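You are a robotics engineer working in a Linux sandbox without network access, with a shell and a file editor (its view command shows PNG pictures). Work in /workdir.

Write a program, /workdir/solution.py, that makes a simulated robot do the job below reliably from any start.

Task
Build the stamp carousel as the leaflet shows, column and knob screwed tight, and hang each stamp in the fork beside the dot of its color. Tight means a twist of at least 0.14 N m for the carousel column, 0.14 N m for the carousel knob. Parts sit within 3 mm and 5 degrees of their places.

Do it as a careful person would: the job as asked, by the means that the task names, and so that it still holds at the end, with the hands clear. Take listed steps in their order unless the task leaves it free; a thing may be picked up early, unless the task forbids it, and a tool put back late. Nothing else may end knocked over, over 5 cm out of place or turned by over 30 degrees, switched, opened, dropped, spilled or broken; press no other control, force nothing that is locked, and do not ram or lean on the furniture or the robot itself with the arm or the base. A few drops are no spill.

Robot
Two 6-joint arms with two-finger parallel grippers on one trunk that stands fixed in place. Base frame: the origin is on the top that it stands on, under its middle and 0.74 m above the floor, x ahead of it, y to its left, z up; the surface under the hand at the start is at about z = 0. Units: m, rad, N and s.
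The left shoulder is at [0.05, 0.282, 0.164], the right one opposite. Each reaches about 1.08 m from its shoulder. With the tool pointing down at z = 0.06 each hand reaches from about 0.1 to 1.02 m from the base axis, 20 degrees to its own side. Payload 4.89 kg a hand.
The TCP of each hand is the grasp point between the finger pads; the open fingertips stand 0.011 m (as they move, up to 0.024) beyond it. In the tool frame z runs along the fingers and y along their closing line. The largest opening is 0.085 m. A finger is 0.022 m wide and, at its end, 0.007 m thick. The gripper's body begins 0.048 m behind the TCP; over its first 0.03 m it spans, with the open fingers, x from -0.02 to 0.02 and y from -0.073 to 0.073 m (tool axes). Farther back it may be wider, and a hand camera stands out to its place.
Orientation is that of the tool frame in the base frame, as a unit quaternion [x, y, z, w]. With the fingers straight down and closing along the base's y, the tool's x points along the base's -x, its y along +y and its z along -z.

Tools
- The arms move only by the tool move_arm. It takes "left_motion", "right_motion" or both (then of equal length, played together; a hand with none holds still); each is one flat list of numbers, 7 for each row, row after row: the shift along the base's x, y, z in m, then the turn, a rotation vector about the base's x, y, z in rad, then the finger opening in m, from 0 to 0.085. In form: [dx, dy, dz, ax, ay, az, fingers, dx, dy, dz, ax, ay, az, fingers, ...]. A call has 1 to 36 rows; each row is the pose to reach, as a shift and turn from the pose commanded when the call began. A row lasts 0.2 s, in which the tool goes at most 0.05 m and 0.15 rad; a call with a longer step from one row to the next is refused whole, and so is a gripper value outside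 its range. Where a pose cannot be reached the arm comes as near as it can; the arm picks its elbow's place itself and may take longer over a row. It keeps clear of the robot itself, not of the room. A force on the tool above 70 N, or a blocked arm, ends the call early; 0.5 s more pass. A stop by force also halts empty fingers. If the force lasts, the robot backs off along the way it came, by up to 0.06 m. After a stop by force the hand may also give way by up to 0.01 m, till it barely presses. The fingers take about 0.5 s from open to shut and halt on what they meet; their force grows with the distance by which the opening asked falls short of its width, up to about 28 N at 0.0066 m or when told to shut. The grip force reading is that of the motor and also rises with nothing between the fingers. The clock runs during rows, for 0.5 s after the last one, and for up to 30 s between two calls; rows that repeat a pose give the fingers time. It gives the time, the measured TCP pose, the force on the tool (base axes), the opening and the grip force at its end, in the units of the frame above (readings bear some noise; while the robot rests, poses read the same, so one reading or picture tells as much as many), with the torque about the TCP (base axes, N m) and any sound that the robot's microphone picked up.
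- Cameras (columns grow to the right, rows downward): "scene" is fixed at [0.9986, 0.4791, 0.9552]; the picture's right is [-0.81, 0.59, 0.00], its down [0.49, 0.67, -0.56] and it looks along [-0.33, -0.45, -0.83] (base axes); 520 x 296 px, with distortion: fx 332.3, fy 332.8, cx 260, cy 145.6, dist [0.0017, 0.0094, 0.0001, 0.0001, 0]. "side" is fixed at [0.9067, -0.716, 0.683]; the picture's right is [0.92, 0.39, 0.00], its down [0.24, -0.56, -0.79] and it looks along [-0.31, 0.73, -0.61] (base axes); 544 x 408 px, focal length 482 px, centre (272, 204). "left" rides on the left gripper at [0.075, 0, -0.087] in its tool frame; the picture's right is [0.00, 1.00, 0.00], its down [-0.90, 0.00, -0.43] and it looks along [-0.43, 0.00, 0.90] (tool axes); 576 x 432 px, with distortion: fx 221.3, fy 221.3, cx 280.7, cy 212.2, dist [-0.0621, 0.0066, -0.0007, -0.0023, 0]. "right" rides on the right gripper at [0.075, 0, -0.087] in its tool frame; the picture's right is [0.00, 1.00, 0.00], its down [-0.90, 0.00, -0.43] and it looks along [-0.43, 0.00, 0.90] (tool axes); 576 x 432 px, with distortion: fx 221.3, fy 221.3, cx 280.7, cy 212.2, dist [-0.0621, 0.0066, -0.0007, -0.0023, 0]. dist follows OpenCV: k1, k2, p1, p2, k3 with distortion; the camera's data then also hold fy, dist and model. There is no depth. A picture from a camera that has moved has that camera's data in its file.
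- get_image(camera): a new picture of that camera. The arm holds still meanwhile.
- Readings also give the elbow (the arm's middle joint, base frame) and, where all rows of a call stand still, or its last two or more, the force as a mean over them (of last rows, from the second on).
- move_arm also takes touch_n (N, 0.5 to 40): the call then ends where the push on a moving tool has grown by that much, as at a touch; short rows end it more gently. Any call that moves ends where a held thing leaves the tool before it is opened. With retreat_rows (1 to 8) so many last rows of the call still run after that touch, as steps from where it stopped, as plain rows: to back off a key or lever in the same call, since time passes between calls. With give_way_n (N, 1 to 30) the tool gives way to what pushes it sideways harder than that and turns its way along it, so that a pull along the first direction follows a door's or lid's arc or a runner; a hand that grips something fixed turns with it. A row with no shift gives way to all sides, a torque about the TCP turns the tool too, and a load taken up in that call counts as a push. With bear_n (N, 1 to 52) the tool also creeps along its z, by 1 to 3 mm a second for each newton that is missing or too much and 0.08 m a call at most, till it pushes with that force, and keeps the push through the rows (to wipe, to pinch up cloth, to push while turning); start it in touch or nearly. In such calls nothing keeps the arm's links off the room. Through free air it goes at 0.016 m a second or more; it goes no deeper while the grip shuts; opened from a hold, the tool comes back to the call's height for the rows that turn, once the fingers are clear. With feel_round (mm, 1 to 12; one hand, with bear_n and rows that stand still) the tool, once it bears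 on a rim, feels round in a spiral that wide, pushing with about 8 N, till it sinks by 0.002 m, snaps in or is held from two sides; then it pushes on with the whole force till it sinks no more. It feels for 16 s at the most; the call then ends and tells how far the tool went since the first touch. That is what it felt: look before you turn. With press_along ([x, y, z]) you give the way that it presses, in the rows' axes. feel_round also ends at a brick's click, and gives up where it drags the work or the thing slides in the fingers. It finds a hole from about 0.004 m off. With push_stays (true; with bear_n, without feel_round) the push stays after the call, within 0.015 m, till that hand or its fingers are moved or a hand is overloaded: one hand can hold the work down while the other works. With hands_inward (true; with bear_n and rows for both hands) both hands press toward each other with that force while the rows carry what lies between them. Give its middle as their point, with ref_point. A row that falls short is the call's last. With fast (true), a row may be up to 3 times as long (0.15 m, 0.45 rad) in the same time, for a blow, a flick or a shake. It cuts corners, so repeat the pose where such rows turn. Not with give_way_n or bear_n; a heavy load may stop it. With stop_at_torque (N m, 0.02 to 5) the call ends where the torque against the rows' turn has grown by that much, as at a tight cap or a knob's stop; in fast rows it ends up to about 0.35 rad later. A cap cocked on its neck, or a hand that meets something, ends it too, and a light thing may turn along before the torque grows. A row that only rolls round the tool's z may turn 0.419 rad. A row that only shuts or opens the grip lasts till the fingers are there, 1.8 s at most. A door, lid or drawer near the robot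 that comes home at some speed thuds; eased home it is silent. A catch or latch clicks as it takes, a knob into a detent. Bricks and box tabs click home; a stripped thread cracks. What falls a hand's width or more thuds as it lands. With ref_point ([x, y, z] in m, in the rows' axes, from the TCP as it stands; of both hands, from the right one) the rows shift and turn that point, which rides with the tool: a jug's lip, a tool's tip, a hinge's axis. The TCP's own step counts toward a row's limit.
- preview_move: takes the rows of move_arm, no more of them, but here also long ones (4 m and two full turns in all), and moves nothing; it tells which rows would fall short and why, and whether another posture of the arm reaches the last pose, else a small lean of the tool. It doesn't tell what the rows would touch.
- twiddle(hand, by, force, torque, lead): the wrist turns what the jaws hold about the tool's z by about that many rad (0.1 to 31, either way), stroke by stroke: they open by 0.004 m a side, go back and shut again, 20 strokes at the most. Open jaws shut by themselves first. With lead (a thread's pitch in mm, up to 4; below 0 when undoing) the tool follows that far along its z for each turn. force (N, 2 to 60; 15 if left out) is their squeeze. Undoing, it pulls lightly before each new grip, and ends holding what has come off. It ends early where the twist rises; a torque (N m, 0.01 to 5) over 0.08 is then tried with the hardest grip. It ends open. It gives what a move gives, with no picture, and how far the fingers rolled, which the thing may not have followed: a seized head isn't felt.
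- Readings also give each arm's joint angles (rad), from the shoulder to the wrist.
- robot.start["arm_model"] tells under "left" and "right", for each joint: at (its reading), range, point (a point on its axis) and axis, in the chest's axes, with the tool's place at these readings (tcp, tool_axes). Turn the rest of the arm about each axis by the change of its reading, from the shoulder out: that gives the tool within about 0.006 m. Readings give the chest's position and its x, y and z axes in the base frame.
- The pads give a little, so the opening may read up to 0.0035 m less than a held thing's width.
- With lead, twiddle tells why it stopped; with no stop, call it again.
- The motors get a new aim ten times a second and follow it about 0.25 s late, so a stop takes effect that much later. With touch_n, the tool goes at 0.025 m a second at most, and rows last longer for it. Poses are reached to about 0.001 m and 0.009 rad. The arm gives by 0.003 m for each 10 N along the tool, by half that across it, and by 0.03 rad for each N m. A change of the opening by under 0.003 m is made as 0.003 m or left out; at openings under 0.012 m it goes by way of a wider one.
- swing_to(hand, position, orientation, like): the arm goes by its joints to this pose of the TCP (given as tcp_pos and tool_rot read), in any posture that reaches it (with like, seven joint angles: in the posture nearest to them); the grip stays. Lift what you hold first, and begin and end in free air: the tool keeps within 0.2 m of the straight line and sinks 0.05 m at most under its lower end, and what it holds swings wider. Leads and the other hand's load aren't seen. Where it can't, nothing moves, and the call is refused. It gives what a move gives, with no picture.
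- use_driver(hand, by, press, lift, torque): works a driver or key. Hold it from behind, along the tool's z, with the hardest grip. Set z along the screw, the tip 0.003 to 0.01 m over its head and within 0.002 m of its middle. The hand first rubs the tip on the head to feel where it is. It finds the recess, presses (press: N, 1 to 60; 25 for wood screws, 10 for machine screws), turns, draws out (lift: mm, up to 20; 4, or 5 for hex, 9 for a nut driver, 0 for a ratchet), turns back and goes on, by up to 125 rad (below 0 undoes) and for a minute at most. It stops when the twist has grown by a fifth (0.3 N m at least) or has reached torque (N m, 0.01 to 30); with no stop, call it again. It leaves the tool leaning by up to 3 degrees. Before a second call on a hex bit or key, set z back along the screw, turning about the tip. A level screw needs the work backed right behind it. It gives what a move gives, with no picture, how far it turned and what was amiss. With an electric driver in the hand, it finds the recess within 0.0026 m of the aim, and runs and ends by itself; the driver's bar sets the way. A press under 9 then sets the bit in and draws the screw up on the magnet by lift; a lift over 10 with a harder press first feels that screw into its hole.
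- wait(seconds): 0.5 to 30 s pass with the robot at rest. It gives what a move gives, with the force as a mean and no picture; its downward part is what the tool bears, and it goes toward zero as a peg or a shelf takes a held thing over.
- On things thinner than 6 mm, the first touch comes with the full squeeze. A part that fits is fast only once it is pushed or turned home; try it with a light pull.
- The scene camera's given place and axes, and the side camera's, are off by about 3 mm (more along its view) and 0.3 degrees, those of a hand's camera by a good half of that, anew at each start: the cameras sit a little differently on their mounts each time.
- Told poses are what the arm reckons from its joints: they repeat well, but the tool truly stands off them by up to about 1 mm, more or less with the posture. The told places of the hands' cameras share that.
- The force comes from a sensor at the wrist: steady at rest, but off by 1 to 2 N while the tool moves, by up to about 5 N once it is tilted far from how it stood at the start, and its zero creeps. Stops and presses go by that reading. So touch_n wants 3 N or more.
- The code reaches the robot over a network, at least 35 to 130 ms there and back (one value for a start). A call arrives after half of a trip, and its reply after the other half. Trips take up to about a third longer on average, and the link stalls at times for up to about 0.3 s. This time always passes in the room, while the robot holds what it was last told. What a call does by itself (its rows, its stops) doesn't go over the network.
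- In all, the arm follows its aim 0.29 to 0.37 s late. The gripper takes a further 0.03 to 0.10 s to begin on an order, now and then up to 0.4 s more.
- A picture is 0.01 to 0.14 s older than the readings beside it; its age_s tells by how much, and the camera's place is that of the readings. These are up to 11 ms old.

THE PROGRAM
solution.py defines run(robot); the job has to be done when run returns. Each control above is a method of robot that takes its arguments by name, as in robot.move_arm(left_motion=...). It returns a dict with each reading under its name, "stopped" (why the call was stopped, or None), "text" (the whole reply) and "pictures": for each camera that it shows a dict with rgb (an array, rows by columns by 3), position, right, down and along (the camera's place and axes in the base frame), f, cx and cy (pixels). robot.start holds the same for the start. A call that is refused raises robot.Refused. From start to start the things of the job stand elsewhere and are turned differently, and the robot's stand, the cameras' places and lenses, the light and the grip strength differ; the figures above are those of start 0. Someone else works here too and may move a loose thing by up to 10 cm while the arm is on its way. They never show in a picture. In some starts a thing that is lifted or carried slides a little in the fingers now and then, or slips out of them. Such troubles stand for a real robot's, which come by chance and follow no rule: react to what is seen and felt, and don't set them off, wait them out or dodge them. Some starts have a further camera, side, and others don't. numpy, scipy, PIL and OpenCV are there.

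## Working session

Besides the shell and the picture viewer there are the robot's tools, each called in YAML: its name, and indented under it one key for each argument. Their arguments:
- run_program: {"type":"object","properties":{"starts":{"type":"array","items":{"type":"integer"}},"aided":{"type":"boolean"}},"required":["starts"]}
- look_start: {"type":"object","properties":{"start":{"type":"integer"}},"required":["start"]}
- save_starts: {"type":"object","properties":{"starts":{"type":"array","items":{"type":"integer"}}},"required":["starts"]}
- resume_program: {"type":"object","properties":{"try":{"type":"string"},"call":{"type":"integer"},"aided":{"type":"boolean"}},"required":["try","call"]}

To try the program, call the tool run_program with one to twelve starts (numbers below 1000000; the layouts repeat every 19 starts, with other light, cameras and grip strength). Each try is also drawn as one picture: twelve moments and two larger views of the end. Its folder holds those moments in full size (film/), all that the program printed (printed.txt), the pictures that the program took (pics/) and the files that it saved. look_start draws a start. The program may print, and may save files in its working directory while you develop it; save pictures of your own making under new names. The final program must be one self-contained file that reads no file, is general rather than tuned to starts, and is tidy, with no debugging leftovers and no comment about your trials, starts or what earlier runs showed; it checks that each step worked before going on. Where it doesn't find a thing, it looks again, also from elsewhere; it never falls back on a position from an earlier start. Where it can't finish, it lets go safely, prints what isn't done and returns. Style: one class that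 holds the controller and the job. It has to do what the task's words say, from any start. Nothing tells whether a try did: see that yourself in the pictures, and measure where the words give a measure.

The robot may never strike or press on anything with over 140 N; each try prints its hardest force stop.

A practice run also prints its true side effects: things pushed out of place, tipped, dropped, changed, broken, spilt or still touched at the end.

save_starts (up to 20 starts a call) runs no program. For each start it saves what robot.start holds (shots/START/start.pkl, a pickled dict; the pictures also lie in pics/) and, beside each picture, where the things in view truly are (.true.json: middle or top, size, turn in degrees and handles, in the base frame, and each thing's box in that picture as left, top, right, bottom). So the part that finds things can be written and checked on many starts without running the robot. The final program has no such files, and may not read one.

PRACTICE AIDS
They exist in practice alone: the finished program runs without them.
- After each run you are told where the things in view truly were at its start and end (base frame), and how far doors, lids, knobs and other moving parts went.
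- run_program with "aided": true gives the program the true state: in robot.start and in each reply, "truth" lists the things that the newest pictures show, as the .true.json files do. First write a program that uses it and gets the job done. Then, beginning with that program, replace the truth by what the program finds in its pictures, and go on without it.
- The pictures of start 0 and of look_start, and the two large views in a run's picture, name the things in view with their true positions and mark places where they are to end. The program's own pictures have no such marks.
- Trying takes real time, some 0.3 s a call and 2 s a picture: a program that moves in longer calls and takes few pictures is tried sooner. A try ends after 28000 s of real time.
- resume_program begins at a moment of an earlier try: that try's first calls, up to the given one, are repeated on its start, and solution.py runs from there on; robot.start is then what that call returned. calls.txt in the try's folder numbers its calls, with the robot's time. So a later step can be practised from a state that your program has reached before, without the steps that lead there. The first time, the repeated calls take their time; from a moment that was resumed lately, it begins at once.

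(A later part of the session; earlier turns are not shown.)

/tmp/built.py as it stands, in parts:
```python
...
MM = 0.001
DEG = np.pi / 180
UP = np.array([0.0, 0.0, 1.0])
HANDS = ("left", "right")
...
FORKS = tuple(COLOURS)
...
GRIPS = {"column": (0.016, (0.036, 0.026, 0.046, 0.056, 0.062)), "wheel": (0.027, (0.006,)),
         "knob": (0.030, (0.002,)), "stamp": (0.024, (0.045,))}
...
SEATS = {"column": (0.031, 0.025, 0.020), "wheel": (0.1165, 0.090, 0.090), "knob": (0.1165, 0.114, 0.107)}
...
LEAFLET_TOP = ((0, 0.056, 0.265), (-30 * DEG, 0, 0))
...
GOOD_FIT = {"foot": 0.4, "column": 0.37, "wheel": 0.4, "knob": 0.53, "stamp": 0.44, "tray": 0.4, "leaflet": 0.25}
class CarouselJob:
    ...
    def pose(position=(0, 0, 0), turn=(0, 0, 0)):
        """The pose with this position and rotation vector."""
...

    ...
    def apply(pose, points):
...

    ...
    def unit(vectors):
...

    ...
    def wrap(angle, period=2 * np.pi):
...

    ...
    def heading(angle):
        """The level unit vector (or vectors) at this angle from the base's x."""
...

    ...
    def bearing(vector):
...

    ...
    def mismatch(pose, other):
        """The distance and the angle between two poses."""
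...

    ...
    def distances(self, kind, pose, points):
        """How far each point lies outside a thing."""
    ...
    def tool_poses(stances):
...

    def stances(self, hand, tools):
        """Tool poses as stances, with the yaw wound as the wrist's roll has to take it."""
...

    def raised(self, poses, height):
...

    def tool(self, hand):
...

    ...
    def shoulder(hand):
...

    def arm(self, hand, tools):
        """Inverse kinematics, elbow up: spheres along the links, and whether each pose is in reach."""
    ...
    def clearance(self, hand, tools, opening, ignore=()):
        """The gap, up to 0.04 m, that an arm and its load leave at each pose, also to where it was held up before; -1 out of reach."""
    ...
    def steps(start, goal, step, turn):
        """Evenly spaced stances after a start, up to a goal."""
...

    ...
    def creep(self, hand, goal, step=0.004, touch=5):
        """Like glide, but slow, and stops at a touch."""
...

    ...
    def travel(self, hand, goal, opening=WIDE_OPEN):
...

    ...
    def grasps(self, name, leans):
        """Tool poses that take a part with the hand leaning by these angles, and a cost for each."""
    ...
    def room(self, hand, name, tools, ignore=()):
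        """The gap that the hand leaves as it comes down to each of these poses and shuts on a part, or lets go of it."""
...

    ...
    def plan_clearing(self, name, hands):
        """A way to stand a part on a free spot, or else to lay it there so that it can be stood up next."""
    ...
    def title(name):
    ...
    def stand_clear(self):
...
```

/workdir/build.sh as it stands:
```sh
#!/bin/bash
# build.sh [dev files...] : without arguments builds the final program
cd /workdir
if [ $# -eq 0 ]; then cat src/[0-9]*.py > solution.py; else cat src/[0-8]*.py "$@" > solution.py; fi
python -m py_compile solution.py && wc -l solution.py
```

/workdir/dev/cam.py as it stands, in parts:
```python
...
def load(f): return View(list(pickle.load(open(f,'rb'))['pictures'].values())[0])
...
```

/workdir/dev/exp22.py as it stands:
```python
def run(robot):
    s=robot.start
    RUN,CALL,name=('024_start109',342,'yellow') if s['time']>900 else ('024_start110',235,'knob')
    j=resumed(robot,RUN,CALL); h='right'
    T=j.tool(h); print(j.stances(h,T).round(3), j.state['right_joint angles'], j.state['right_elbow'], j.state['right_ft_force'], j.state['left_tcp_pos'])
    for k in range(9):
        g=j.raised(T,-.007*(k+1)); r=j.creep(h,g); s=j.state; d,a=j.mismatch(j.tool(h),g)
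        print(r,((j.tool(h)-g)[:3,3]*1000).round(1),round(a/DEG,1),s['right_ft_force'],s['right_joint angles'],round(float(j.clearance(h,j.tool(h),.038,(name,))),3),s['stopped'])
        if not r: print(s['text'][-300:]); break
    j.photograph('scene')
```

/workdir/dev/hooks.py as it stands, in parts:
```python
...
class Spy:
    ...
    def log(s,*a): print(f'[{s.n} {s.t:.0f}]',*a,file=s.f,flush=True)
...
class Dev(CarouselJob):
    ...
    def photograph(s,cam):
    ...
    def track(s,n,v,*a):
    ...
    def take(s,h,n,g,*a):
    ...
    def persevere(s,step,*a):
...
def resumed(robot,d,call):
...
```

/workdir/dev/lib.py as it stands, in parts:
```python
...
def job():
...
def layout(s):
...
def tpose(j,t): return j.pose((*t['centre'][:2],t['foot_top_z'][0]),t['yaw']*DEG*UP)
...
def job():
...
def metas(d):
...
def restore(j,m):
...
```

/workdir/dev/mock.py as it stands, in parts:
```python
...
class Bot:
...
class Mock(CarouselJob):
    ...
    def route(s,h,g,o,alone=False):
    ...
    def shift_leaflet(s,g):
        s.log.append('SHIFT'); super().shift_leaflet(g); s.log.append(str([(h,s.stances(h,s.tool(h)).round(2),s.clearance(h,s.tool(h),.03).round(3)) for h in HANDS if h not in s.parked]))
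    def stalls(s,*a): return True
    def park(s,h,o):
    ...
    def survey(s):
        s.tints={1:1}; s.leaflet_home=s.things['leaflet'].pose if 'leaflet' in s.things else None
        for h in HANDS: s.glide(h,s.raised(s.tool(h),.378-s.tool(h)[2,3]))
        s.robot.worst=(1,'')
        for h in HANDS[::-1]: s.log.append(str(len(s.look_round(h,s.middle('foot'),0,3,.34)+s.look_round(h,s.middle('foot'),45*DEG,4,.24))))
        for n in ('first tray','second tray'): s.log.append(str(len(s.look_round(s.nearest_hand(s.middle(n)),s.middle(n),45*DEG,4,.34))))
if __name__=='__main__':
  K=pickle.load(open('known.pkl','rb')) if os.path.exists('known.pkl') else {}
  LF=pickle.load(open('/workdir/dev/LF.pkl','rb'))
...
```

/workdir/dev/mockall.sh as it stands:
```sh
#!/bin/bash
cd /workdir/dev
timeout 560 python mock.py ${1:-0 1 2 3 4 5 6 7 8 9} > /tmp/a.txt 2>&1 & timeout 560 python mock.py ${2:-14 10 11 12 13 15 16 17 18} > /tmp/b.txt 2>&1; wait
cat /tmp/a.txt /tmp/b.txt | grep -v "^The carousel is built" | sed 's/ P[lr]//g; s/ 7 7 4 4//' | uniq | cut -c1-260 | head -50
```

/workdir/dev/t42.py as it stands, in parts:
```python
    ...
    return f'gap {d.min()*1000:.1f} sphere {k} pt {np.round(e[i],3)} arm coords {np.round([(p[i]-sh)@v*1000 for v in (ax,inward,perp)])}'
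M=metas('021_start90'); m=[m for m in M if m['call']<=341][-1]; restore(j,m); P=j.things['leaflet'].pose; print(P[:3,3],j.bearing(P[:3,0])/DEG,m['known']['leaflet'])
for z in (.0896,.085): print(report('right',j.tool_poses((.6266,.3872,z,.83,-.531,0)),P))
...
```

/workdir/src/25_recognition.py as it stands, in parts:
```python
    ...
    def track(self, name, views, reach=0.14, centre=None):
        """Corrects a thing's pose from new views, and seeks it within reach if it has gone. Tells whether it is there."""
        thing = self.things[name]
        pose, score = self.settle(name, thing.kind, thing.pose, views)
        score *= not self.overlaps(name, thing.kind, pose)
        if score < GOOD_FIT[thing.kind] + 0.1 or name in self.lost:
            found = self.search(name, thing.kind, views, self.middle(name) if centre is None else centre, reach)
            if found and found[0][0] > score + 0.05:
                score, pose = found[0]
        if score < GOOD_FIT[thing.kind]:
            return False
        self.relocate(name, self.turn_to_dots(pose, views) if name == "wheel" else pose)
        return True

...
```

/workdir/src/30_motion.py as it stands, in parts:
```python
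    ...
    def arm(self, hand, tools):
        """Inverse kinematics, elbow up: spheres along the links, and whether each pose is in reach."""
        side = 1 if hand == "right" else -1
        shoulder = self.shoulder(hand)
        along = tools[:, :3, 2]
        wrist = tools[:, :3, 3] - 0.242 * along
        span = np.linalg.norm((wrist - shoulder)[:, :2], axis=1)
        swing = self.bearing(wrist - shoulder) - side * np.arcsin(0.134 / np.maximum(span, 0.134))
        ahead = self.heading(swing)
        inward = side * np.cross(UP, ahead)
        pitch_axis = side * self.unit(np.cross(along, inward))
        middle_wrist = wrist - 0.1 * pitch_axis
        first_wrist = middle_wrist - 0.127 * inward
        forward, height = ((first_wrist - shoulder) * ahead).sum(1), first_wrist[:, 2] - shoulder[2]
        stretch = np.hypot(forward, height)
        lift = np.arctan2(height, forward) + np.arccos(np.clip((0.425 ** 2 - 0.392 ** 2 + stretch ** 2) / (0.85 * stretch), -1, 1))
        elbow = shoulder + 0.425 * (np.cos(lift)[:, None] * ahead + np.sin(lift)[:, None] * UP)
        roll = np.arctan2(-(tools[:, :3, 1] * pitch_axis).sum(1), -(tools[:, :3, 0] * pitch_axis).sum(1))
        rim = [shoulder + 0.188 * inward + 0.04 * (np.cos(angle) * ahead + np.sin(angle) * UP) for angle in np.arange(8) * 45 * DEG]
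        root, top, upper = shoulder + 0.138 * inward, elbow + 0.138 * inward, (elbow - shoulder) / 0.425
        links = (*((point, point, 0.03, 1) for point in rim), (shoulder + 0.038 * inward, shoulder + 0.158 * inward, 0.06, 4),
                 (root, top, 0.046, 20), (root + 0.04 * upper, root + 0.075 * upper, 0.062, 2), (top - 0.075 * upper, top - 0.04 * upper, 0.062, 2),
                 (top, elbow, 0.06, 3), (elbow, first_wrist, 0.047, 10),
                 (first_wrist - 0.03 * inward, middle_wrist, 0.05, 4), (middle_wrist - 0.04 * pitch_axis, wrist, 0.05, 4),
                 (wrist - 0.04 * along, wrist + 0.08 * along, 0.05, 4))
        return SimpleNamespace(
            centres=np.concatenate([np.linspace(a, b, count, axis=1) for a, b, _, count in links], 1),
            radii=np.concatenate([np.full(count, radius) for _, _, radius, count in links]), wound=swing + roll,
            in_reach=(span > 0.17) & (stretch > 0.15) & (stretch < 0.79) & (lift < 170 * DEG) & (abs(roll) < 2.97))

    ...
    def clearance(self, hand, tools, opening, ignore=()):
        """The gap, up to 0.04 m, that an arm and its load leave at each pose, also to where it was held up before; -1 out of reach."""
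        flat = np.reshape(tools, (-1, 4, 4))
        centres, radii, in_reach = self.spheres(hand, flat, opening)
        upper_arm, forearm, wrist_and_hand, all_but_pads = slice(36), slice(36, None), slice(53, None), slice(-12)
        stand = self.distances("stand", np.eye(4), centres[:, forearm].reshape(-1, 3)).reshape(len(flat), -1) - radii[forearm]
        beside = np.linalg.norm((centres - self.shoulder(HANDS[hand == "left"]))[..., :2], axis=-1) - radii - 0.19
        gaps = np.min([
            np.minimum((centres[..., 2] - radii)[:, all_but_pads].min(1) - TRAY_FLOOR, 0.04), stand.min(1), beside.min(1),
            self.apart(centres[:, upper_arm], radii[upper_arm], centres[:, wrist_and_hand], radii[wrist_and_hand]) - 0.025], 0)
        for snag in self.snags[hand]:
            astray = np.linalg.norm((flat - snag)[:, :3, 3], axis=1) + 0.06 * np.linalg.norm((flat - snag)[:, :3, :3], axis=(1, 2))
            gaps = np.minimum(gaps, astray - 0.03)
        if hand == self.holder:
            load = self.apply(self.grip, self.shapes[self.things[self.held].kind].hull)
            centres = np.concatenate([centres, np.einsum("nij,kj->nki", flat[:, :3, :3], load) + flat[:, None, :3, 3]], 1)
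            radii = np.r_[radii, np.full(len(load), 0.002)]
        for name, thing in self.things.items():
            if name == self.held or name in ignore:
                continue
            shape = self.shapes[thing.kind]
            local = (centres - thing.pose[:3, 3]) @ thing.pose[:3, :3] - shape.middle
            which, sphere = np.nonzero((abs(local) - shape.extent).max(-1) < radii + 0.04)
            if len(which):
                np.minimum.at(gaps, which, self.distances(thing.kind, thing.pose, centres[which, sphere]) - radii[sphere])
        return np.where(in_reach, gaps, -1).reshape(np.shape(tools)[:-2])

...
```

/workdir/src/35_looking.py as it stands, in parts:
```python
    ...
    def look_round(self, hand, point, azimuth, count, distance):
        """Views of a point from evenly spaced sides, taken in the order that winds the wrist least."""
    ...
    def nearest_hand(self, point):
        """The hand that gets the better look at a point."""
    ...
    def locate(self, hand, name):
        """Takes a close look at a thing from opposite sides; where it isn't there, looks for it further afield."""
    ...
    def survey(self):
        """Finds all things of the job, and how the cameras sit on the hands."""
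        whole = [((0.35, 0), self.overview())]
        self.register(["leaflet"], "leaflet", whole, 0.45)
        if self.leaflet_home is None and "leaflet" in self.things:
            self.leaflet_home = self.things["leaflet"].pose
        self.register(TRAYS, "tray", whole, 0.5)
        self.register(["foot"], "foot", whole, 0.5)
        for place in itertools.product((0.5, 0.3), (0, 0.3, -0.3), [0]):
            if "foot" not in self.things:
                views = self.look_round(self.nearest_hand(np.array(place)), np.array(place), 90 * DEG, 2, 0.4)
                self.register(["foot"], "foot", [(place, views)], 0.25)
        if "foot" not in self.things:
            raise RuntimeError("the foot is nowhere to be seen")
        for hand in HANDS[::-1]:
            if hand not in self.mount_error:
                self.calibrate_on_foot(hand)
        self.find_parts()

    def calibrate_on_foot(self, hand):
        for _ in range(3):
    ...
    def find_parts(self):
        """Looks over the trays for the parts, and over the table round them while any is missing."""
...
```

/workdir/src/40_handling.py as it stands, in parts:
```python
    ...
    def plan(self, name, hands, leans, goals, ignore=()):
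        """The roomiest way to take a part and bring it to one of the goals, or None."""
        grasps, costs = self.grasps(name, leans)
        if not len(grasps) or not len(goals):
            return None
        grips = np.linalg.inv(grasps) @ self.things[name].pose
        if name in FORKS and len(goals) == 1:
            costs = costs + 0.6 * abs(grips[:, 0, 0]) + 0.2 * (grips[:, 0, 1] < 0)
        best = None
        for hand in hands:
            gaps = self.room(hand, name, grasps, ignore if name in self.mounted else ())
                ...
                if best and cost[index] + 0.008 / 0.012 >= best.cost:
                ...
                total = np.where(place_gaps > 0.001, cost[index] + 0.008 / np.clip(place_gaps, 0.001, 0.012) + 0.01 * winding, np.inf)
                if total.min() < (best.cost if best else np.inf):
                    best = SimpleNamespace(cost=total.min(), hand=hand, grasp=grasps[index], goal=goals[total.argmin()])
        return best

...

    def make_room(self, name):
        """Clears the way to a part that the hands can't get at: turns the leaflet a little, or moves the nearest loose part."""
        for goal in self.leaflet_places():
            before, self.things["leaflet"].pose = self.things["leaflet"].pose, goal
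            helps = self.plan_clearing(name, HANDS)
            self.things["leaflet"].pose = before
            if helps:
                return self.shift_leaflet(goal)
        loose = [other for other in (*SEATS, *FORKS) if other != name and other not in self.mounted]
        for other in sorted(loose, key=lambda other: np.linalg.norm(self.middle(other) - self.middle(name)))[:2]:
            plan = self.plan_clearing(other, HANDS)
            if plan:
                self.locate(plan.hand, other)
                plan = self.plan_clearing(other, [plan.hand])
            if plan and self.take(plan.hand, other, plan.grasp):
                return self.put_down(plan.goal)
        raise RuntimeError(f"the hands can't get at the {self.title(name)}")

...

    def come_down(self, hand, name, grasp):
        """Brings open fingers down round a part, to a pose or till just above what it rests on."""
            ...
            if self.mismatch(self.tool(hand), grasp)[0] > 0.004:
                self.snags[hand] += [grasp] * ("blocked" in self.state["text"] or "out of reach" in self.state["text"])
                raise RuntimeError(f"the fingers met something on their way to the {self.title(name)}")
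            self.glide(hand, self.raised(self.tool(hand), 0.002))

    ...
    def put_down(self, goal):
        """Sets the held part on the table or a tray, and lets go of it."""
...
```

```bash
cd /workdir/dev && cat > t43.py <<'EOF'
from lib import *
j=job()
e=np.array([(x*MM,.056,.265) for x in np.arange(-210,211,1)]+[(s*.21,(-96+152*t)*MM,(1+264*t)*MM) for s in(-1,1) for t in np.linspace(0,1,300)])
def coords(h,q1,q2,P):
    side=1 if h=='right' else -1; sh=j.shoulder(h); ahead=j.heading(q1); inward=side*np.cross(UP,ahead)
    ax=np.sin(q2)*ahead+np.cos(q2)*UP; perp=-np.cos(q2)*ahead+np.sin(q2)*UP
    p=j.apply(P,e)-sh; return np.c_[p@ax,p@inward,p@perp]*1000
def rep(h,q1,q2,P):
    c=coords(h,q1,q2,P)
    tube=np.hypot(c[:,1]-138,c[:,2])+1e3*((c[:,0]<0)|(c[:,0]>425)); i=tube.argmin()
    hous=np.hypot(c[:,0]-425,c[:,2]); out=[]
    for lim in (150,170,190,200,210,220):
        m=(c[:,1]<lim)&(c[:,1]>60)
        out.append(f'{lim}:{hous[m].min():.0f}' if m.any() else '-')
    print('tube r %.1f at'%tube[i],c[i].round(),'pt',(e[i]*1000).round(),'| elbow housing r',*out)
M=metas('024_start109'); m=[m for m in M if m['call']<=342][-1]; P=m['things']['leaflet'][1]; print(P[:3,3],j.bearing(P[:3,0])/DEG,m['known']['leaflet'])
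for q2 in (1.119,1.127,1.143,1.154): rep('right',.881,q2,P)
M=metas('021_start90'); m=[m for m in M if m['call']<=341][-1]; P=m['things']['leaflet'][1]
def q(h,st):
    T=j.tool_poses(st); a=j.arm(h,T[None]); C=a.centres[0]; ax=j.unit(C[31]-C[12]); return j.bearing(ax),np.arccos(ax[2])
for z in (.0896,.085): print(np.round(q('right',(.6266,.3872,z,.83,-.531,0)),3)); rep('right',*q('right',(.6266,.3872,z,.83,-.531,0)),P)
M=metas('024_start110'); m=[m for m in M if m['call']<=235][-1]; P=m['things']['leaflet'][1]; st=j.stances('right',m['tool']); print(st.round(3),P[:3,3],j.bearing(P[:3,0])/DEG)
for z in (st[2],.056,.04): st[2]=z; print(np.round(q('right',st),3)); rep('right',*q('right',st),P)
print(np.round(q('right',(0.622,0.385,0.116,3.701,0.785,0.006)),3))
EOF
python t43.py
```

```text
[2.34181012e-01 1.25870371e-01 2.35904179e-07] 102.5403466320095 {'name': 'carousel leaflet', 'centre': [0.233, 0.128, 0.133], 'size': [0.42, 0.193, 0.265], 'yaw': 102.0, 'tilt': 0, 'foot_top_z': [0.0, 0.265]}
tube r 79.5 at [389. 113. -75.] pt [-171.   56.  265.] | elbow housing r 150:84 170:84 190:84 200:84 210:84 220:84
tube r 76.5 at [390. 113. -72.] pt [-170.   56.  265.] | elbow housing r 150:80 170:80 190:80 200:80 210:80 220:80
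tube r 70.5 at [393. 117. -67.] pt [-166.   56.  265.] | elbow housing r 150:74 170:74 190:74 200:74 210:74 220:74
tube r 66.4 at [395. 118. -63.] pt [-164.   56.  265.] | elbow housing r 150:70 170:70 190:70 200:70 210:70 220:70
[0.821 1.144]
tube r 60.0 at [374. 122. -58.] pt [-193.   56.  265.] | elbow housing r 150:74 170:74 190:74 200:74 210:74 220:74
[0.821 1.148]
tube r 58.5 at [374. 122. -56.] pt [-193.   56.  265.] | elbow housing r 150:72 170:72 190:72 200:72 210:72 220:72
[ 0.447  0.466  0.062  0.814 -0.528  0.008] [2.14978626e-01 4.02390533e-02 5.47948415e-07] 97.12013896900979
[1.047 1.125]
tube r 84.4 at [391.  96. -73.] pt [-73.  56. 265.] | elbow housing r 150:81 170:81 190:81 200:81 210:81 220:81
[1.047 1.132]
tube r 82.3 at [392.  98. -72.] pt [-71.  56. 265.] | elbow housing r 150:79 170:79 190:79 200:79 210:79 220:79
[1.047 1.15 ]
tube r 76.0 at [399. 102. -67.] pt [-64.  56. 265.] | elbow housing r 150:72 170:72 190:72 200:72 210:72 220:72
[0.881 1.095]
```

```bash
cd /workdir && cat > dev/exp22.py <<'EOF'

def run(robot):
    s=robot.start
    RUN,CALL,name=('024_start109',342,'yellow') if s['time']>900 else ('024_start110',235,'knob')
    j=resumed(robot,RUN,CALL); h='right'
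    T=j.tool(h); G,_=j.grasps(name,(45,-30)); g=G[np.argmin([j.mismatch(x,T)[1] for x in G])]
    print(j.stances(h,[T,g]).round(3), j.state['right_joint angles'], j.state['right_ft_force'])
    r=j.creep(h,g); s=j.state; d,a=j.mismatch(j.tool(h),g)
    print(r,((j.tool(h)-g)[:3,3]*1000).round(1),round(a/DEG,1),s['right_ft_force'],s['right_joint angles'],round(float(j.clearance(h,j.tool(h),.038,(name,))),3),s['stopped'])
    print([l for l in s['text'].split('\n') if not l.startswith(('left_','right_','chest','truth'))])
    s=robot.wait(seconds=1); print(s['right_tcp_pos'],s['right_joint angles'])
    j.photograph('scene')
EOF
./build.sh dev/hooks.py dev/exp22.py
```

```text
1661 solution.py
```

resume_program:
  try: "024_start109"
  call: 342
  aided: true

```text
start 109: the program ran to its end; ended at 1047 s after 3 calls; force stops 0; side effects: stamp carousel leaflet is still touched; picture: runs/026_start109/film.png
truly, at the start (base frame, m): carousel foot middle [0.486, 0.041, 0.016], turned -31.0 degrees; carousel wheel middle [0.515, -0.235, 0.012], turned 107.0 degrees; paid stamp middle [0.57, 0.36, 0.038], turned -68.0 degrees; copy stamp middle [0.646, -0.312, 0.038], turned 75.0 degrees; draft stamp middle [0.63, 0.393, 0.038], turned -88.0 degrees; posted stamp middle [0.654, -0.167, 0.038], turned 102.0 degrees; entered stamp middle [0.565, 0.225, 0.038], turned 84.0 degrees; overdue stamp middle [0.645, 0.225, 0.038], turned 100.0 degrees; filed stamp middle [0.591, 0.473, 0.034], turned 43.0 degrees; void stamp middle [0.645, 0.3, 0.038], turned 92.0 degrees; carousel column middle [0.508, 0.321, 0.014], turned -48.0 degrees; carousel knob middle [0.428, 0.456, 0.01], turned -130.0 degrees; stamp tray middle [0.55, 0.3, 0.007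], turned 90.0 degrees; wheel tray middle [0.55, -0.236, 0.006], turned 87.0 degrees; carousel leaflet middle [0.233, 0.128, 0.133], turned 102.0 degrees
truly, at the end (base frame, m): carousel foot middle [0.485, 0.043, 0.016], turned -34.0 degrees; carousel wheel middle [0.486, 0.043, 0.098], turned 109.0 degrees; paid stamp middle [0.549, 0.065, 0.087], turned 109.0 degrees; copy stamp middle [0.646, -0.312, 0.038], turned 75.0 degrees; draft stamp middle [0.63, 0.393, 0.038], turned -88.0 degrees; posted stamp middle [0.654, -0.167, 0.038], turned 102.0 degrees; entered stamp middle [0.565, 0.225, 0.038], turned 84.0 degrees; overdue stamp middle [0.645, 0.225, 0.038], turned 100.0 degrees; filed stamp middle [0.591, 0.473, 0.034], turned 43.0 degrees; void stamp middle [0.645, 0.3, 0.038], turned 92.0 degrees; carousel column middle [0.485, 0.043, 0.068], turned -121.0 degrees; carousel knob middle [0.485, 0.043, 0.117], turned -132.0 degrees; stamp tray middle [0.55, 0.3, 0.007], turned 90.0 degrees
[[0.622 0.385 0.116 3.701 0.785 0.006]
 [0.622 0.385 0.074 3.701 0.785 0.   ]] [0.881, 1.094, 0.0, 0.841, 2.691, 1.801, -2.909] [-0.7, -1.9, -0.6]
False [0.8 0.5 5.6] 0.6 [-1.1, -2.0, -0.3] [0.88, 1.141, 0.0, 0.853, 2.761, 1.796, -2.906] 0.008 None
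['time: 1045.7', "right joints allow a turn about the tool's z of: [5.934, 0.0]", 'the right upper arm leant on something, up to 47 N', 'hardest press of base, trunk or arm so far: 47 N']
[0.6222, 0.3861, 0.0793] [0.88, 1.141, 0.0, 0.853, 2.761, 1.796, -2.906]
```

resume_program:
  try: "024_start110"
  call: 235
  aided: true

```text
start 110: the program ran to its end; ended at 665 s after 3 calls; force stops 0; side effects: stamp carousel leaflet is still touched; picture: runs/027_start110/film.png
truly, at the start (base frame, m): carousel foot middle [0.479, 0.031, 0.016], turned -161.0 degrees; carousel wheel middle [0.495, -0.221, 0.012], turned 97.0 degrees; paid stamp middle [0.545, 0.308, 0.038], turned 147.0 degrees; copy stamp middle [0.61, -0.32, 0.038], turned 65.0 degrees; draft stamp middle [0.618, 0.393, 0.038], turned 174.0 degrees; posted stamp middle [0.644, -0.179, 0.038], turned 92.0 degrees; entered stamp middle [0.565, 0.225, 0.038], turned 84.0 degrees; overdue stamp middle [0.645, 0.225, 0.038], turned 100.0 degrees; filed stamp middle [0.65, 0.458, 0.034], turned 156.0 degrees; void stamp middle [0.645, 0.3, 0.038], turned 92.0 degrees; carousel column middle [0.432, 0.335, 0.016], turned -165.0 degrees; carousel knob middle [0.45, 0.471, 0.01], turned 122.0 degrees; stamp tray middle [0.55, 0.3, 0.007], turned 90.0 degrees; wheel tray middle [0.529, -0.229, 0.006], turned 77.0 degrees; carousel leaflet middle [0.216, 0.037, 0.133], turned 97.0 degrees
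truly, at the end (base frame, m): carousel foot middle [0.478, 0.03, 0.016], turned -161.0 degrees; carousel wheel middle [0.478, 0.03, 0.098], turned 100.0 degrees; paid stamp middle [0.545, 0.308, 0.038], turned 147.0 degrees; copy stamp middle [0.61, -0.32, 0.038], turned 65.0 degrees; draft stamp middle [0.618, 0.393, 0.038], turned 174.0 degrees; posted stamp middle [0.644, -0.179, 0.038], turned 92.0 degrees; entered stamp middle [0.565, 0.225, 0.038], turned 84.0 degrees; overdue stamp middle [0.645, 0.225, 0.038], turned 100.0 degrees; filed stamp middle [0.65, 0.458, 0.034], turned 156.0 degrees; void stamp middle [0.645, 0.3, 0.038], turned 92.0 degrees; carousel column middle [0.478, 0.03, 0.069], turned -113.0 degrees; carousel knob middle [0.45, 0.471, 0.01], turned 122.0 degrees; stamp tray middle [0.55, 0.3, 0.007], turned 90.0 degrees
[[ 0.447  0.466  0.062  0.814 -0.53   0.008]
 [ 0.447  0.467  0.028  0.818 -0.524  0.   ]] [1.047, 1.127, 0.0, 0.768, 2.414, 1.681, 0.202] [0.4, -1.5, 1.3]
False [2.1 0.8 8.6] 0.3 [0.4, -1.3, 0.8] [1.049, 1.162, 0.0, 0.763, 2.443, 1.688, 0.201] 0.009 None
['time: 663.7', "right joints allow a turn about the tool's z of: [2.793, -3.142]", 'the right upper arm leant on something, up to 67 N', 'hardest press of base, trunk or arm so far: 67 N']
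[0.4486, 0.4677, 0.0364] [1.049, 1.164, 0.0, 0.763, 2.443, 1.688, 0.201]
```

```bash
cd /workdir
cd dev && cat > t44.py <<'EOF'
from mock import *
M=metas('024_start110'); m=[m for m in M if m['call']<=173][-1]; mr=[m for m in M if m['call']<=173 and m['cam']=='right'][-1]
b=Bot(pickle.load(open('/workdir/shots/15/start.pkl','rb'))); j=Mock(b); b.j=j; j.log=[]
restore(j,m); st=dict(j.state); restore(j,mr); st.update(j.state); restore(j,m); j.state=st; b.s.update(st); j.state=b.s
print(m['cam'],j.stances('left',j.tool('left')).round(2),j.stances('right',j.tool('right')).round(2))
for lean in (0,15,-15,30,-30,45):
    G,_=j.grasps('knob',(lean,))
    for h in HANDS: print(h,lean,(j.room(h,'knob',G)*1000).clip(-99).round().astype(int))
p=j.plan_clearing('knob',['left']); g=j.raised(p.grasp,.024+.045-p.grasp[2,3]); print(j.stances('left',g).round(2))
a,c=j.stances('left',[j.tool('left'),g])
for z in (0,.04,.1,.2,.3): print(z,j.clearance('left',j.raised(g,z),.085).round(3),j.clearance('left',j.raised(g,z),.044).round(3),j.clearance('left',j.raised(g,z),.085,('leaflet',)).round(3))
print(j.route('left',g,.085,True))
for rise in (0,.15):
    w=np.array([a,a,c,c]); w[1:3,2]=max(a[2],c[2])+rise; w=j.tool_poses(np.vstack([j.steps(p,q,.04,.3) for p,q in zip(w,w[1:])])); print((j.clearance('left',w,.085)*1000).astype(int))
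EOF
python t44.py
```

```text
left [ 0.45  0.44  0.13 -1.57  0.35  0.  ] [ 0.48  0.03  0.18 -1.   -0.    0.  ]
left 0 [-14 -14 -14 -14 -14 -14 -14 -14 -99 -14 -14 -14 -14 -14 -14 -14 -14 -14
 -14 -14 -14 -14 -14 -14]
right 0 [-99 -99 -99 -99 -99 -99 -99 -99 -99 -99 -99 -99 -99 -99 -99 -99 -99 -99
 -99 -99 -99 -99 -99 -99]
left 15 [-11 -12 -14 -14 -13 -11 -15 -17 -99 -16 -15 -12  -9  -7  -8  -9 -12 -15
 -16 -16 -14 -17 -16 -14]
right 15 [-99 -99 -99 -99 -99 -99 -99 -99 -99 -99 -99 -99 -99 -99 -99 -99 -99 -99
 -99 -99 -99 -99 -99 -99]
left -15 [ -9  -7  -8  -9 -12 -15 -16 -16 -99 -17 -16 -14 -11 -12 -14 -14 -13 -11
 -15 -17 -14 -16 -15 -12]
right -15 [-99 -99 -99 -99 -99 -99 -99 -99 -99 -99 -99 -99 -99 -99 -99 -99 -99 -99
 -99 -99 -99 -99 -99 -99]
left 30 [-16 -11 -11 -11 -11 -24 -99 -99 -99 -12  -7  -5  -4  -4  -5  -7  -8  -8
 -13 -16 -14 -17 -12 -15]
right 30 [-99 -99 -99 -99 -99 -99 -99 -99 -21   1 -99  -1 -12 -31 -99 -99 -99 -99
 -99 -99 -99 -99 -99 -99]
left -30 [ -4  -4  -5  -7  -8  -8 -13 -99 -99 -17 -12 -15 -16 -11 -11 -11 -11 -24
 -99 -99 -17 -12  -7  -5]
right -30 [-12 -31 -99 -99 -99 -99 -99 -99 -99 -99 -99 -99 -99 -99 -99 -99 -99 -99
 -99 -99 -21   1   4  -1]
left 45 [-11  -8   0   8 -36 -99 -99 -99 -99 -13  -9  -2   2   1  -2  -6  -9  -9
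  -8 -16 -15 -16 -13 -15]
right 45 [-99 -99 -99 -99 -99 -99 -99 -53 -29 -13 -99  -1 -11 -28 -51 -99 -99 -99
 -99 -99 -99 -99 -99 -99]
[0.44 0.48 0.07 2.32 0.79 0.  ]
0 0.008 0.008 0.034
0.04 0.008 0.008 0.04
0.1 0.008 0.008 0.04
0.2 0.008 0.008 0.04
0.3 0.008 0.008 0.04
None
[  6   6   3   0  -3  -6 -10 -16 -13 -16 -10 -16 -10  -9  -1   8   8   8]
[ 10  10  10  10  13  10   5   0  -3 -10 -16 -13 -16 -10 -16 -10  -9  -1
   8   8   8   8   8   8   8]
```

```bash
cd /workdir && python - <<'EOF'
import re
p='src/30_motion.py'; s=open(p).read()
old=s[s.index("        rim = [shoulder + 0.188"):s.index("        return SimpleNamespace(\n            centres=np.concatenate([np.linspace")]
new='''        root, top, upper = shoulder + 0.138 * inward, elbow + 0.138 * inward, (elbow - shoulder) / 0.425
        rims = [end + 0.05 * inward + 0.04 * (np.cos(angle) * ahead + np.sin(angle) * UP) for end in (root, top) for angle in np.arange(8) * 45 * DEG]
        links = (*((point, point, 0.03, 1) for point in rims), (shoulder + 0.038 * inward, shoulder + 0.158 * inward, 0.06, 4),
                 (root, top, 0.046, 20), (root + 0.04 * upper, root + 0.075 * upper, 0.062, 2), (top - 0.075 * upper, top - 0.04 * upper, 0.064, 2),
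                 (top, top - 0.046 * inward, 0.075, 3), (top, elbow, 0.06, 3), (elbow, first_wrist, 0.047, 10),
                 (first_wrist - 0.03 * inward, middle_wrist, 0.05, 4), (middle_wrist - 0.04 * pitch_axis, wrist, 0.05, 4),
                 (wrist - 0.04 * along, wrist + 0.08 * along, 0.05, 4))
'''
s=s.replace(old,new)
s=s.replace("slice(36), slice(36, None), slice(53, None)","slice(44), slice(47, None), slice(64, None)")
open(p,'w').write(s)
EOF
cd dev && cat > t45.py <<'EOF'
from mock import *
import glob
seen={}
for d in sorted(glob.glob('/workdir/runs/0*_start*/things.pkl')):
    seen[int(d.split('start')[1].split('/')[0])%19]=d
print(sorted(seen))
pickle.dump({L:{n:SimpleNamespace(kind=k,pose=p) for n,(k,p) in pickle.load(open(d,'rb')).items()} for L,d in seen.items()},open('known_all.pkl','wb'))
LF=pickle.load(open('/workdir/dev/LF.pkl','rb'))
for L in range(19):
    b=Bot(pickle.load(open(f'/workdir/shots/{L}/start.pkl','rb'))); j=Mock(b); b.j=j; j.log=[]; T=layout(L)
    for n,t in T.items():
        kind='tray' if 'tray' in n else 'stamp' if n in FORKS else n
        if kind=='column': continue
        j.things[n]=SimpleNamespace(kind=kind,pose=tpose(j,t))
    if L in LF: j.things['leaflet']=SimpleNamespace(kind='leaflet',pose=LF[L])
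    home=j.things['leaflet'].pose
    names=[n for n in j.things if j.things[n].kind in GRIPS]
    G=np.array([j.grasps(n,(0,))[0][:8:2] for n in names])
    others=[("stand", np.eye(4)), *((t.kind, t.pose) for t in j.things.values() if t.kind != "leaflet")]
    def acc(P):
        j.things['leaflet'].pose=P
        return np.max([j.clearance(h,G,.04,[n for n in j.things if n!='leaflet']).max(1) for h in HANDS],0)
    a0=acc(home); res=[]
    if a0.min()<.008:
      for (dx,dy),t in itertools.product([(0,0)]+[(r*np.cos(a),r*np.sin(a)) for r in (.02,.038) for a in np.arange(8)*np.pi/4],(-22,-11,0,11,22)):
        P=j.pose((dx,dy,0))@home@j.pose(turn=t*DEG*UP)
        if min(j.distances(*o,j.apply(P,j.shapes['leaflet'].points)).min() for o in others)<.005: continue
        a=acc(P); res.append((np.minimum(a,.012).sum(),dx,dy,t,a))
    print(L,home[:2,3].round(3),round(j.bearing(home[:3,0])/DEG),'bad',(np.sort(a0[a0<.008])*1000).round(),end=' ')
    if res:
        r=max(res,key=lambda r:r[0]-.02*np.hypot(r[1],r[2])-2e-5*abs(r[3])); print('-> best',np.round(r[1:3],3),r[3],(np.sort(r[4][r[4]<.008])*1000).round())
    else: print()
EOF
python t45.py
```

```text
[0, 1, 2, 3, 4, 5, 6, 7, 8, 9, 10, 11, 12, 13, 14, 15, 16, 17, 18]
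0 [0.201 0.062] 79 bad [5.] -> best [0 0] -11 []
1 [ 0.209 -0.035] 102 bad [] 
2 [ 0.189 -0.035] 90 bad [3.] -> best [0.014 0.014] 0 []
3 [0.193 0.057] 85 bad [-15. -10.  -2.   2.   5.] -> best [0 0] -11 []
4 [0.211 0.007] 74 bad [] 
5 [0.21  0.031] 87 bad [5. 7.] -> best [0 0] -11 []
6 [0.235 0.087] 89 bad [-0.  4.] -> best [0 0] -11 []Traceback (most recent call last):
  File "/workdir/dev/t45.py", line 16, in <module>
    home=j.things['leaflet'].pose
         ~~~~~~~~^^^^^^^^^^^
KeyError: 'leaflet'
```

```bash
cd /workdir/dev && sed -i "s/^    if L in LF: j.things\['leaflet'\]=SimpleNamespace(kind='leaflet',pose=LF\[L\])$/    j.things['leaflet']=KA[L]['leaflet']/; s/^LF=.*/KA=pickle.load(open('known_all.pkl','rb'))/" t45.py && python t45.py
```

```text
[0, 1, 2, 3, 4, 5, 6, 7, 8, 9, 10, 11, 12, 13, 14, 15, 16, 17, 18]
0 [0.197 0.065] 79 bad [1. 8.] -> best [0 0] -11 []
1 [ 0.209 -0.037] 102 bad [] 
2 [ 0.188 -0.034] 89 bad [2.] -> best [0.014 0.014] 0 []
3 [0.193 0.054] 85 bad [-15.  -8.  -3.   4.   6.] -> best [0 0] -11 []
4 [0.209 0.004] 74 bad [] 
5 [0.211 0.029] 86 bad [] 
6 [0.233 0.086] 90 bad [-5.  2.] -> best [0 0] -11 []
7 [0.211 0.048] 94 bad [-18.  -9.  -6.  -3.  -1.   6.] -> best [0 0] -22 []
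8 [0.212 0.001] 85 bad [] 
9 [0.201 0.053] 86 bad [-2. -1.] -> best [0.02 0.  ] 0 []
10 [ 0.202 -0.029] 80 bad [-2.] -> best [0.014 0.014] 0 []
11 [0.201 0.043] 77 bad [] 
12 [0.18  0.005] 92 bad [5. 5.] -> best [0 0] -11 []
13 [ 0.176 -0.239] 145 bad [-115.  -49.   -3.] -> best [0 0] 0 [-115.  -49.   -3.]
14 [0.234 0.126] 103 bad [-43. -42. -35. -18. -16.] -> best [0 0] -22 []
15 [0.215 0.04 ] 97 bad [-14.  -8.  -8.  -1.   0.   5.] -> best [0 0] -22 []
16 [0.205 0.117] 89 bad [-22. -15. -15.  -9.  -8.   3.] -> best [0 0] -22 []
17 [ 0.231 -0.004] 84 bad [] 
18 [0.231 0.021] 79 bad [] 
```

```bash
cd /workdir && cp -r src /tmp/src_before_ctx8 && python - <<'EOF'
p='src/40_handling.py'; s=open(p).read()
a=s.index("    def make_room(self, name):"); b=s.index("    def come_down(")
new='''    def make_room(self, name):
        """Clears the way to a part that the hands can't get at: turns the leaflet a little, or moves the nearest loose part."""
        for place in self.leaflet_places()[:8]:
            if self.with_leaflet_at(place, self.plan_clearing, name, HANDS):
                return self.shift_leaflet(place)
        loose = [other for other in (*SEATS, *FORKS) if other != name and other not in self.mounted]
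        for other in sorted(loose, key=lambda other: np.linalg.norm(self.middle(other) - self.middle(name)))[:2]:
            plan = self.plan_clearing(other, HANDS)
            if plan:
                self.locate(plan.hand, other)
                plan = self.plan_clearing(other, [plan.hand])
            if plan and self.take(plan.hand, other, plan.grasp):
                return self.put_down(plan.goal)
        raise RuntimeError(f"the hands can't get at the {self.title(name)}")

'''
s=s[:a]+new+s[b:]
s=s.replace('''                self.snags[hand] += [grasp] * ("blocked" in self.state["text"] or "out of reach" in self.state["text"])
''','''                self.snags[hand] += [grasp] * ("out of reach" in self.state["text"])
''')
s=s.replace('''                if total.min() < (best.cost if best else np.inf):
''','''                ends = self.raised(np.array([grasps[index], places[total.argmin()]]), 0.1)
                if total.min() < (best.cost if best else np.inf) and all(self.route(hand, end, 0.04, alone=True) is not None for end in ends):
''')
open(p,'w').write(s)

open('src/45_leaflet.py','w').write('''
    # ------------------------------------------------------------------ the leaflet, which may stand in the arms' way

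    def locate_leaflet(self):
        middle = self.middle("leaflet")
        views = self.look_round(self.nearest_hand(middle), middle, 90 * DEG, 2, 0.45)
        if not self.track("leaflet", [self.photograph("scene"), *views]):
            raise RuntimeError("the leaflet can't be made out")

    def with_leaflet_at(self, place, method, *arguments):
        """What a method would give if the leaflet stood at this pose."""
        leaflet = self.things["leaflet"]
        before, leaflet.pose = leaflet.pose, place
        result = method(*arguments)
        leaflet.pose = before
        return result

    def access(self):
        """The room, summed over the parts, that the leaflet leaves an arm between the carousel and straight above each."""
        foot, others = self.middle("foot"), set(self.things) - {"leaflet"}
        ends = [*(self.middle(name) for name in (*SEATS, *FORKS)), *(foot + 0.1 * self.heading(np.arange(4) * 90 * DEG))]
        tools = self.tool_poses([[[(*point, yaw, 0, 0) for yaw in (-1, 1)] for point in np.linspace(end + 0.02 * UP, foot + 0.2 * UP, 6)] for end in ends])
        return np.max([self.clearance(hand, tools, 0.04, others).max(2).min(1) for hand in HANDS], 0).clip(-0.05, 0.012).sum()

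    def leaflet_places(self):
        """Free poses for the leaflet, a little way from how it was found: first those that leave the arms most room."""
        if self.leaflet_home is None:
            return []
        changes = itertools.product((np.zeros(3), *0.025 * self.heading(np.arange(4) * 90 * DEG)), (0, -10, 10, -20, 20))
        places = [self.leaflet_home @ self.pose(shift, turn * DEG * UP) for shift, turn in changes]
        others = [("stand", np.eye(4)), *((thing.kind, thing.pose) for thing in self.things.values() if thing.kind != "leaflet")]
        places = [place for place in places
                  if min(self.distances(*other, self.apply(place, self.shapes["leaflet"].hull)).min() for other in others) > 0.008]
        return sorted(places, key=lambda place: 0.1 * np.dot(self.mismatch(place, self.leaflet_home), (1, 0.1)) - self.with_leaflet_at(place, self.access))

    def clear_the_way(self):
        """Turns the leaflet a little aside where it keeps the hands from coming straight down on the parts."""
        for place in self.leaflet_places()[:1]:
            if self.with_leaflet_at(place, self.access) > self.access() + 0.012:
                self.shift_leaflet(place)

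    def shift_leaflet(self, place):
        """Takes the leaflet by the faces of its top edge, and draws it over the table to a pose."""
        self.locate_leaflet()
        leaflet, opening = self.things["leaflet"], 0.03
        stances = np.array(list(itertools.product(np.arange(-3, 4) * 0.04, [0], [0], (0, np.pi), np.arange(-2, 3) * 25 * DEG, [0])))
        top = self.pose(*LEAFLET_TOP)
        pinches, above = (top @ self.raised(self.tool_poses(stances), height) for height in (0, 0.06))
        gaps = np.min([[self.with_leaflet_at(pose, self.clearance, hand, pose @ tools, opening) for hand in HANDS]
                       for pose in (leaflet.pose, place) for tools in (above, pinches)], 0)
        which, index = np.unravel_index(np.argmax(gaps - 0.03 * abs(stances[:, 0]) - 0.001 * abs(stances[:, 4])), gaps.shape)
        hand, other = HANDS[which], HANDS[1 - which]
        self.things["leaflet's place"] = SimpleNamespace(kind="leaflet", pose=place)
        self.park(other, np.array([self.tool(hand), leaflet.pose @ above[index], place @ above[index]]))
        del self.things["leaflet's place"]
        self.travel(hand, leaflet.pose @ above[index], opening)
        if self.creep(hand, leaflet.pose @ pinches[index], touch=3):
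            self.set_fingers(hand, 0)
            self.creep(hand, place @ pinches[index], 0.002, 8)
            leaflet.pose = self.tool(hand) @ np.linalg.inv(pinches[index])
            self.set_fingers(hand, opening)
        self.creep(hand, leaflet.pose @ above[index])
        self.locate_leaflet()
''')

p='src/25_recognition.py'; s=open(p).read()
s=s.replace("if score < GOOD_FIT[thing.kind] + 0.1 or name in self.lost:",'if score < GOOD_FIT[thing.kind] + 0.1 or name in (*self.lost, "leaflet"):')
open(p,'w').write(s)
p='src/35_looking.py'; s=open(p).read()
s=s.replace("        self.find_parts()\n","        self.find_parts()\n        self.clear_the_way()\n")
open(p,'w').write(s)
EOF
cat > dev/exp23.py <<'EOF'

class X(Dev):
    def creep(s,h,g,*a,**k):
        r=super().creep(h,g,*a,**k); d,an=s.mismatch(s.tool(h),g); t=s.robot.T.get('leaflet')
        s.log('creep',h,r,s.stances(h,g).round(3),round(d*1000,1),round(an/DEG,1),s.state[h+'_ft_force'],s.state[h+'_moment'],s.opening(h),t and (t['centre'],t['yaw'],t['tilt'],'leaflet' in s.robot.fresh)); return r
    def set_fingers(s,h,o):
        super().set_fingers(h,o); s.log('fingers',h,o,s.opening(h),s.state[h+'_ft_force'],s.state[h+'_moment'])
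    def locate_leaflet(s):
        b=s.things['leaflet'].pose; super().locate_leaflet(); P=s.things['leaflet'].pose; t=s.robot.T.get('leaflet')
        s.log('leaflet',b[:2,3].round(3),round(s.bearing(b[:3,0])/DEG,1),'->',P[:2,3].round(3),round(s.bearing(P[:3,0])/DEG,1),t and (t['centre'],t['yaw'],t['tilt'],'leaflet' in s.robot.fresh))
def run(robot):
    j=X(robot); j.persevere(j.survey); j.stand_clear()
EOF
./build.sh dev/hooks.py dev/exp23.py
cd dev && python - <<'EOF'
s=open('mock.py').read()
s=s.replace("""s.middle(n),45*DEG,4,.34))))
""","""s.middle(n),45*DEG,4,.34))))
        s.clear_the_way()
""")
s=s.replace("""        s.log.append('SHIFT'); super().shift_leaflet(g); s.log.append(str([(h,s.stances(h,s.tool(h)).round(2),s.clearance(h,s.tool(h),.03).round(3)) for h in HANDS if h not in s.parked]))""",
"""        d,a=s.mismatch(g,s.leaflet_home); s.log.append(f'SHIFT({d*1000:.0f},{s.wrap(s.bearing(g[:3,0])-s.bearing(s.leaflet_home[:3,0]))/DEG:.0f})'); super().shift_leaflet(g)""")
s=s.replace("'known.pkl'","'known_all.pkl'")
open('mock.py','w').write(s)
EOF
./mockall.sh
```

```text
1695 solution.py
0 SHIFT(0,-10) col:l45 col:l whe:r kno:l red:l yel:l whi:l pur:l blu:r gre:r ora:l bla:l | worst (0.005, 'left', 'hang', 'red') t=1265 cpu=18
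1 col:l38 col:l whe:r kno:l red:l yel:l whi:l pur:l blu:r gre:r ora:l bla:l | worst (0.005, 'left', 'hang', 'red') t=1224 cpu=16
2 col:l whe:r kno:l red:l yel:l whi:l pur:l blu:r[2] gre:r ora:l bla:l | worst (0.005, 'right', 'travel', 'blue') t=1175 cpu=16
3 SHIFT(0,-10) col:l col:r45 col:r whe:r kno:l red:l yel:l whi:l pur:l blu:r gre:r ora:l bla:l | worst (0.005, 'left', 'hang', 'red') t=1317 cpu=20
4 col:l whe:r kno:l red:l yel:l whi:l pur:l blu:r gre:r ora:l bla:l | worst (0.005, 'left', 'hang', 'red') t=1154 cpu=17
5 col:l45 col:l whe:r kno:l red:l yel:l whi:l pur:l blu:r gre:r ora:l bla:l | worst (0.005, 'left', 'hang', 'red') t=1199 cpu=19
6 SHIFT(0,-10) col:l col:r45 col:r whe:r kno:l45 kno:l red:l yel:l whi:l pur:l blu:r gre:r ora:l bla:l | worst (0.005, 'left', 'hang', 'red') t=1382 cpu=21
7 SHIFT(0,-20) col:l40 col:l45 col:l whe:r kno:l[1] red:l yel:l whi:l pur:l blu:r gre:r ora:l bla:l | worst (0.005, 'left', 'hang', 'red') t=1331 cpu=20
8 col:l whe:r kno:l red:l yel:l whi:l pur:l blu:r gre:r ora:l bla:l | worst (0.005, 'left', 'hang', 'red') t=1152 cpu=16
9 SHIFT(25,0) col:r38[2] col:l whe:r kno:l red:l yel:l whi:l pur:l blu:r gre:r ora:l bla:l | worst (0.005, 'left', 'hang', 'red') t=1325 cpu=19
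14 SHIFT(25,-20) col:l col:r45 col:r whe:r kno:l red:l yel:l whi:l pur:l blu:r gre:r ora:l bla:l | worst (0.005, 'left', 'hang', 'red') t=1324 cpu=20
10 SHIFT(25,0) col:l20 col:l45 col:l whe:r kno:l red:l yel:l whi:l pur:l blu:r gre:r ora:l bla:l | worst (0.005, 'left', 'hang', 'red') t=1353 cpu=31
11 col:l52 col:l whe:r kno:l red:l yel:l whi:l pur:l blu:r gre:r ora:l bla:l | worst (0.005, 'left', 'hang', 'red') t=1222 cpu=22
12 SHIFT(0,-10) col:l col:r45 col:r whe:r kno:l red:l yel:l whi:l pur:l blu:r gre:r ora:l bla:l | worst (0.004, 'left', 'view_of', '') t=1364 cpu=48
13 col:l45 col:r whe:l kno:l30 kno:r red:l yel:l15 yel:l whi:l pur:l-30 pur:l blu:l gre:l ora:l bla:l | worst (0.005, 'left', 'hang', 'red') t=1377 cpu=25
15 SHIFT(0,-20) col:l col:l45 col:l whe:r kno:l red:l yel:l whi:l pur:l blu:r gre:r ora:l bla:l | worst (0.005, 'left', 'hang', 'red') t=1318 cpu=20
16 SHIFT(0,-20) col:l20 col:l45 col:l whe:r kno:l red:l yel:l whi:l pur:l blu:r gre:r ora:l bla:l | worst (0.005, 'left', 'hang', 'red') t=1301 cpu=19
17 col:l20 col:l45 col:l whe:r kno:l red:l yel:l whi:l pur:l blu:r gre:r ora:l bla:l | worst (0.005, 'left', 'hang', 'red') t=1269 cpu=19
18 col:l col:r52 col:r whe:r kno:l red:l yel:l whi:l pur:l blu:r gre:r ora:r bla:l | worst (0.005, 'left', 'hang', 'red') t=1289 cpu=24
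```

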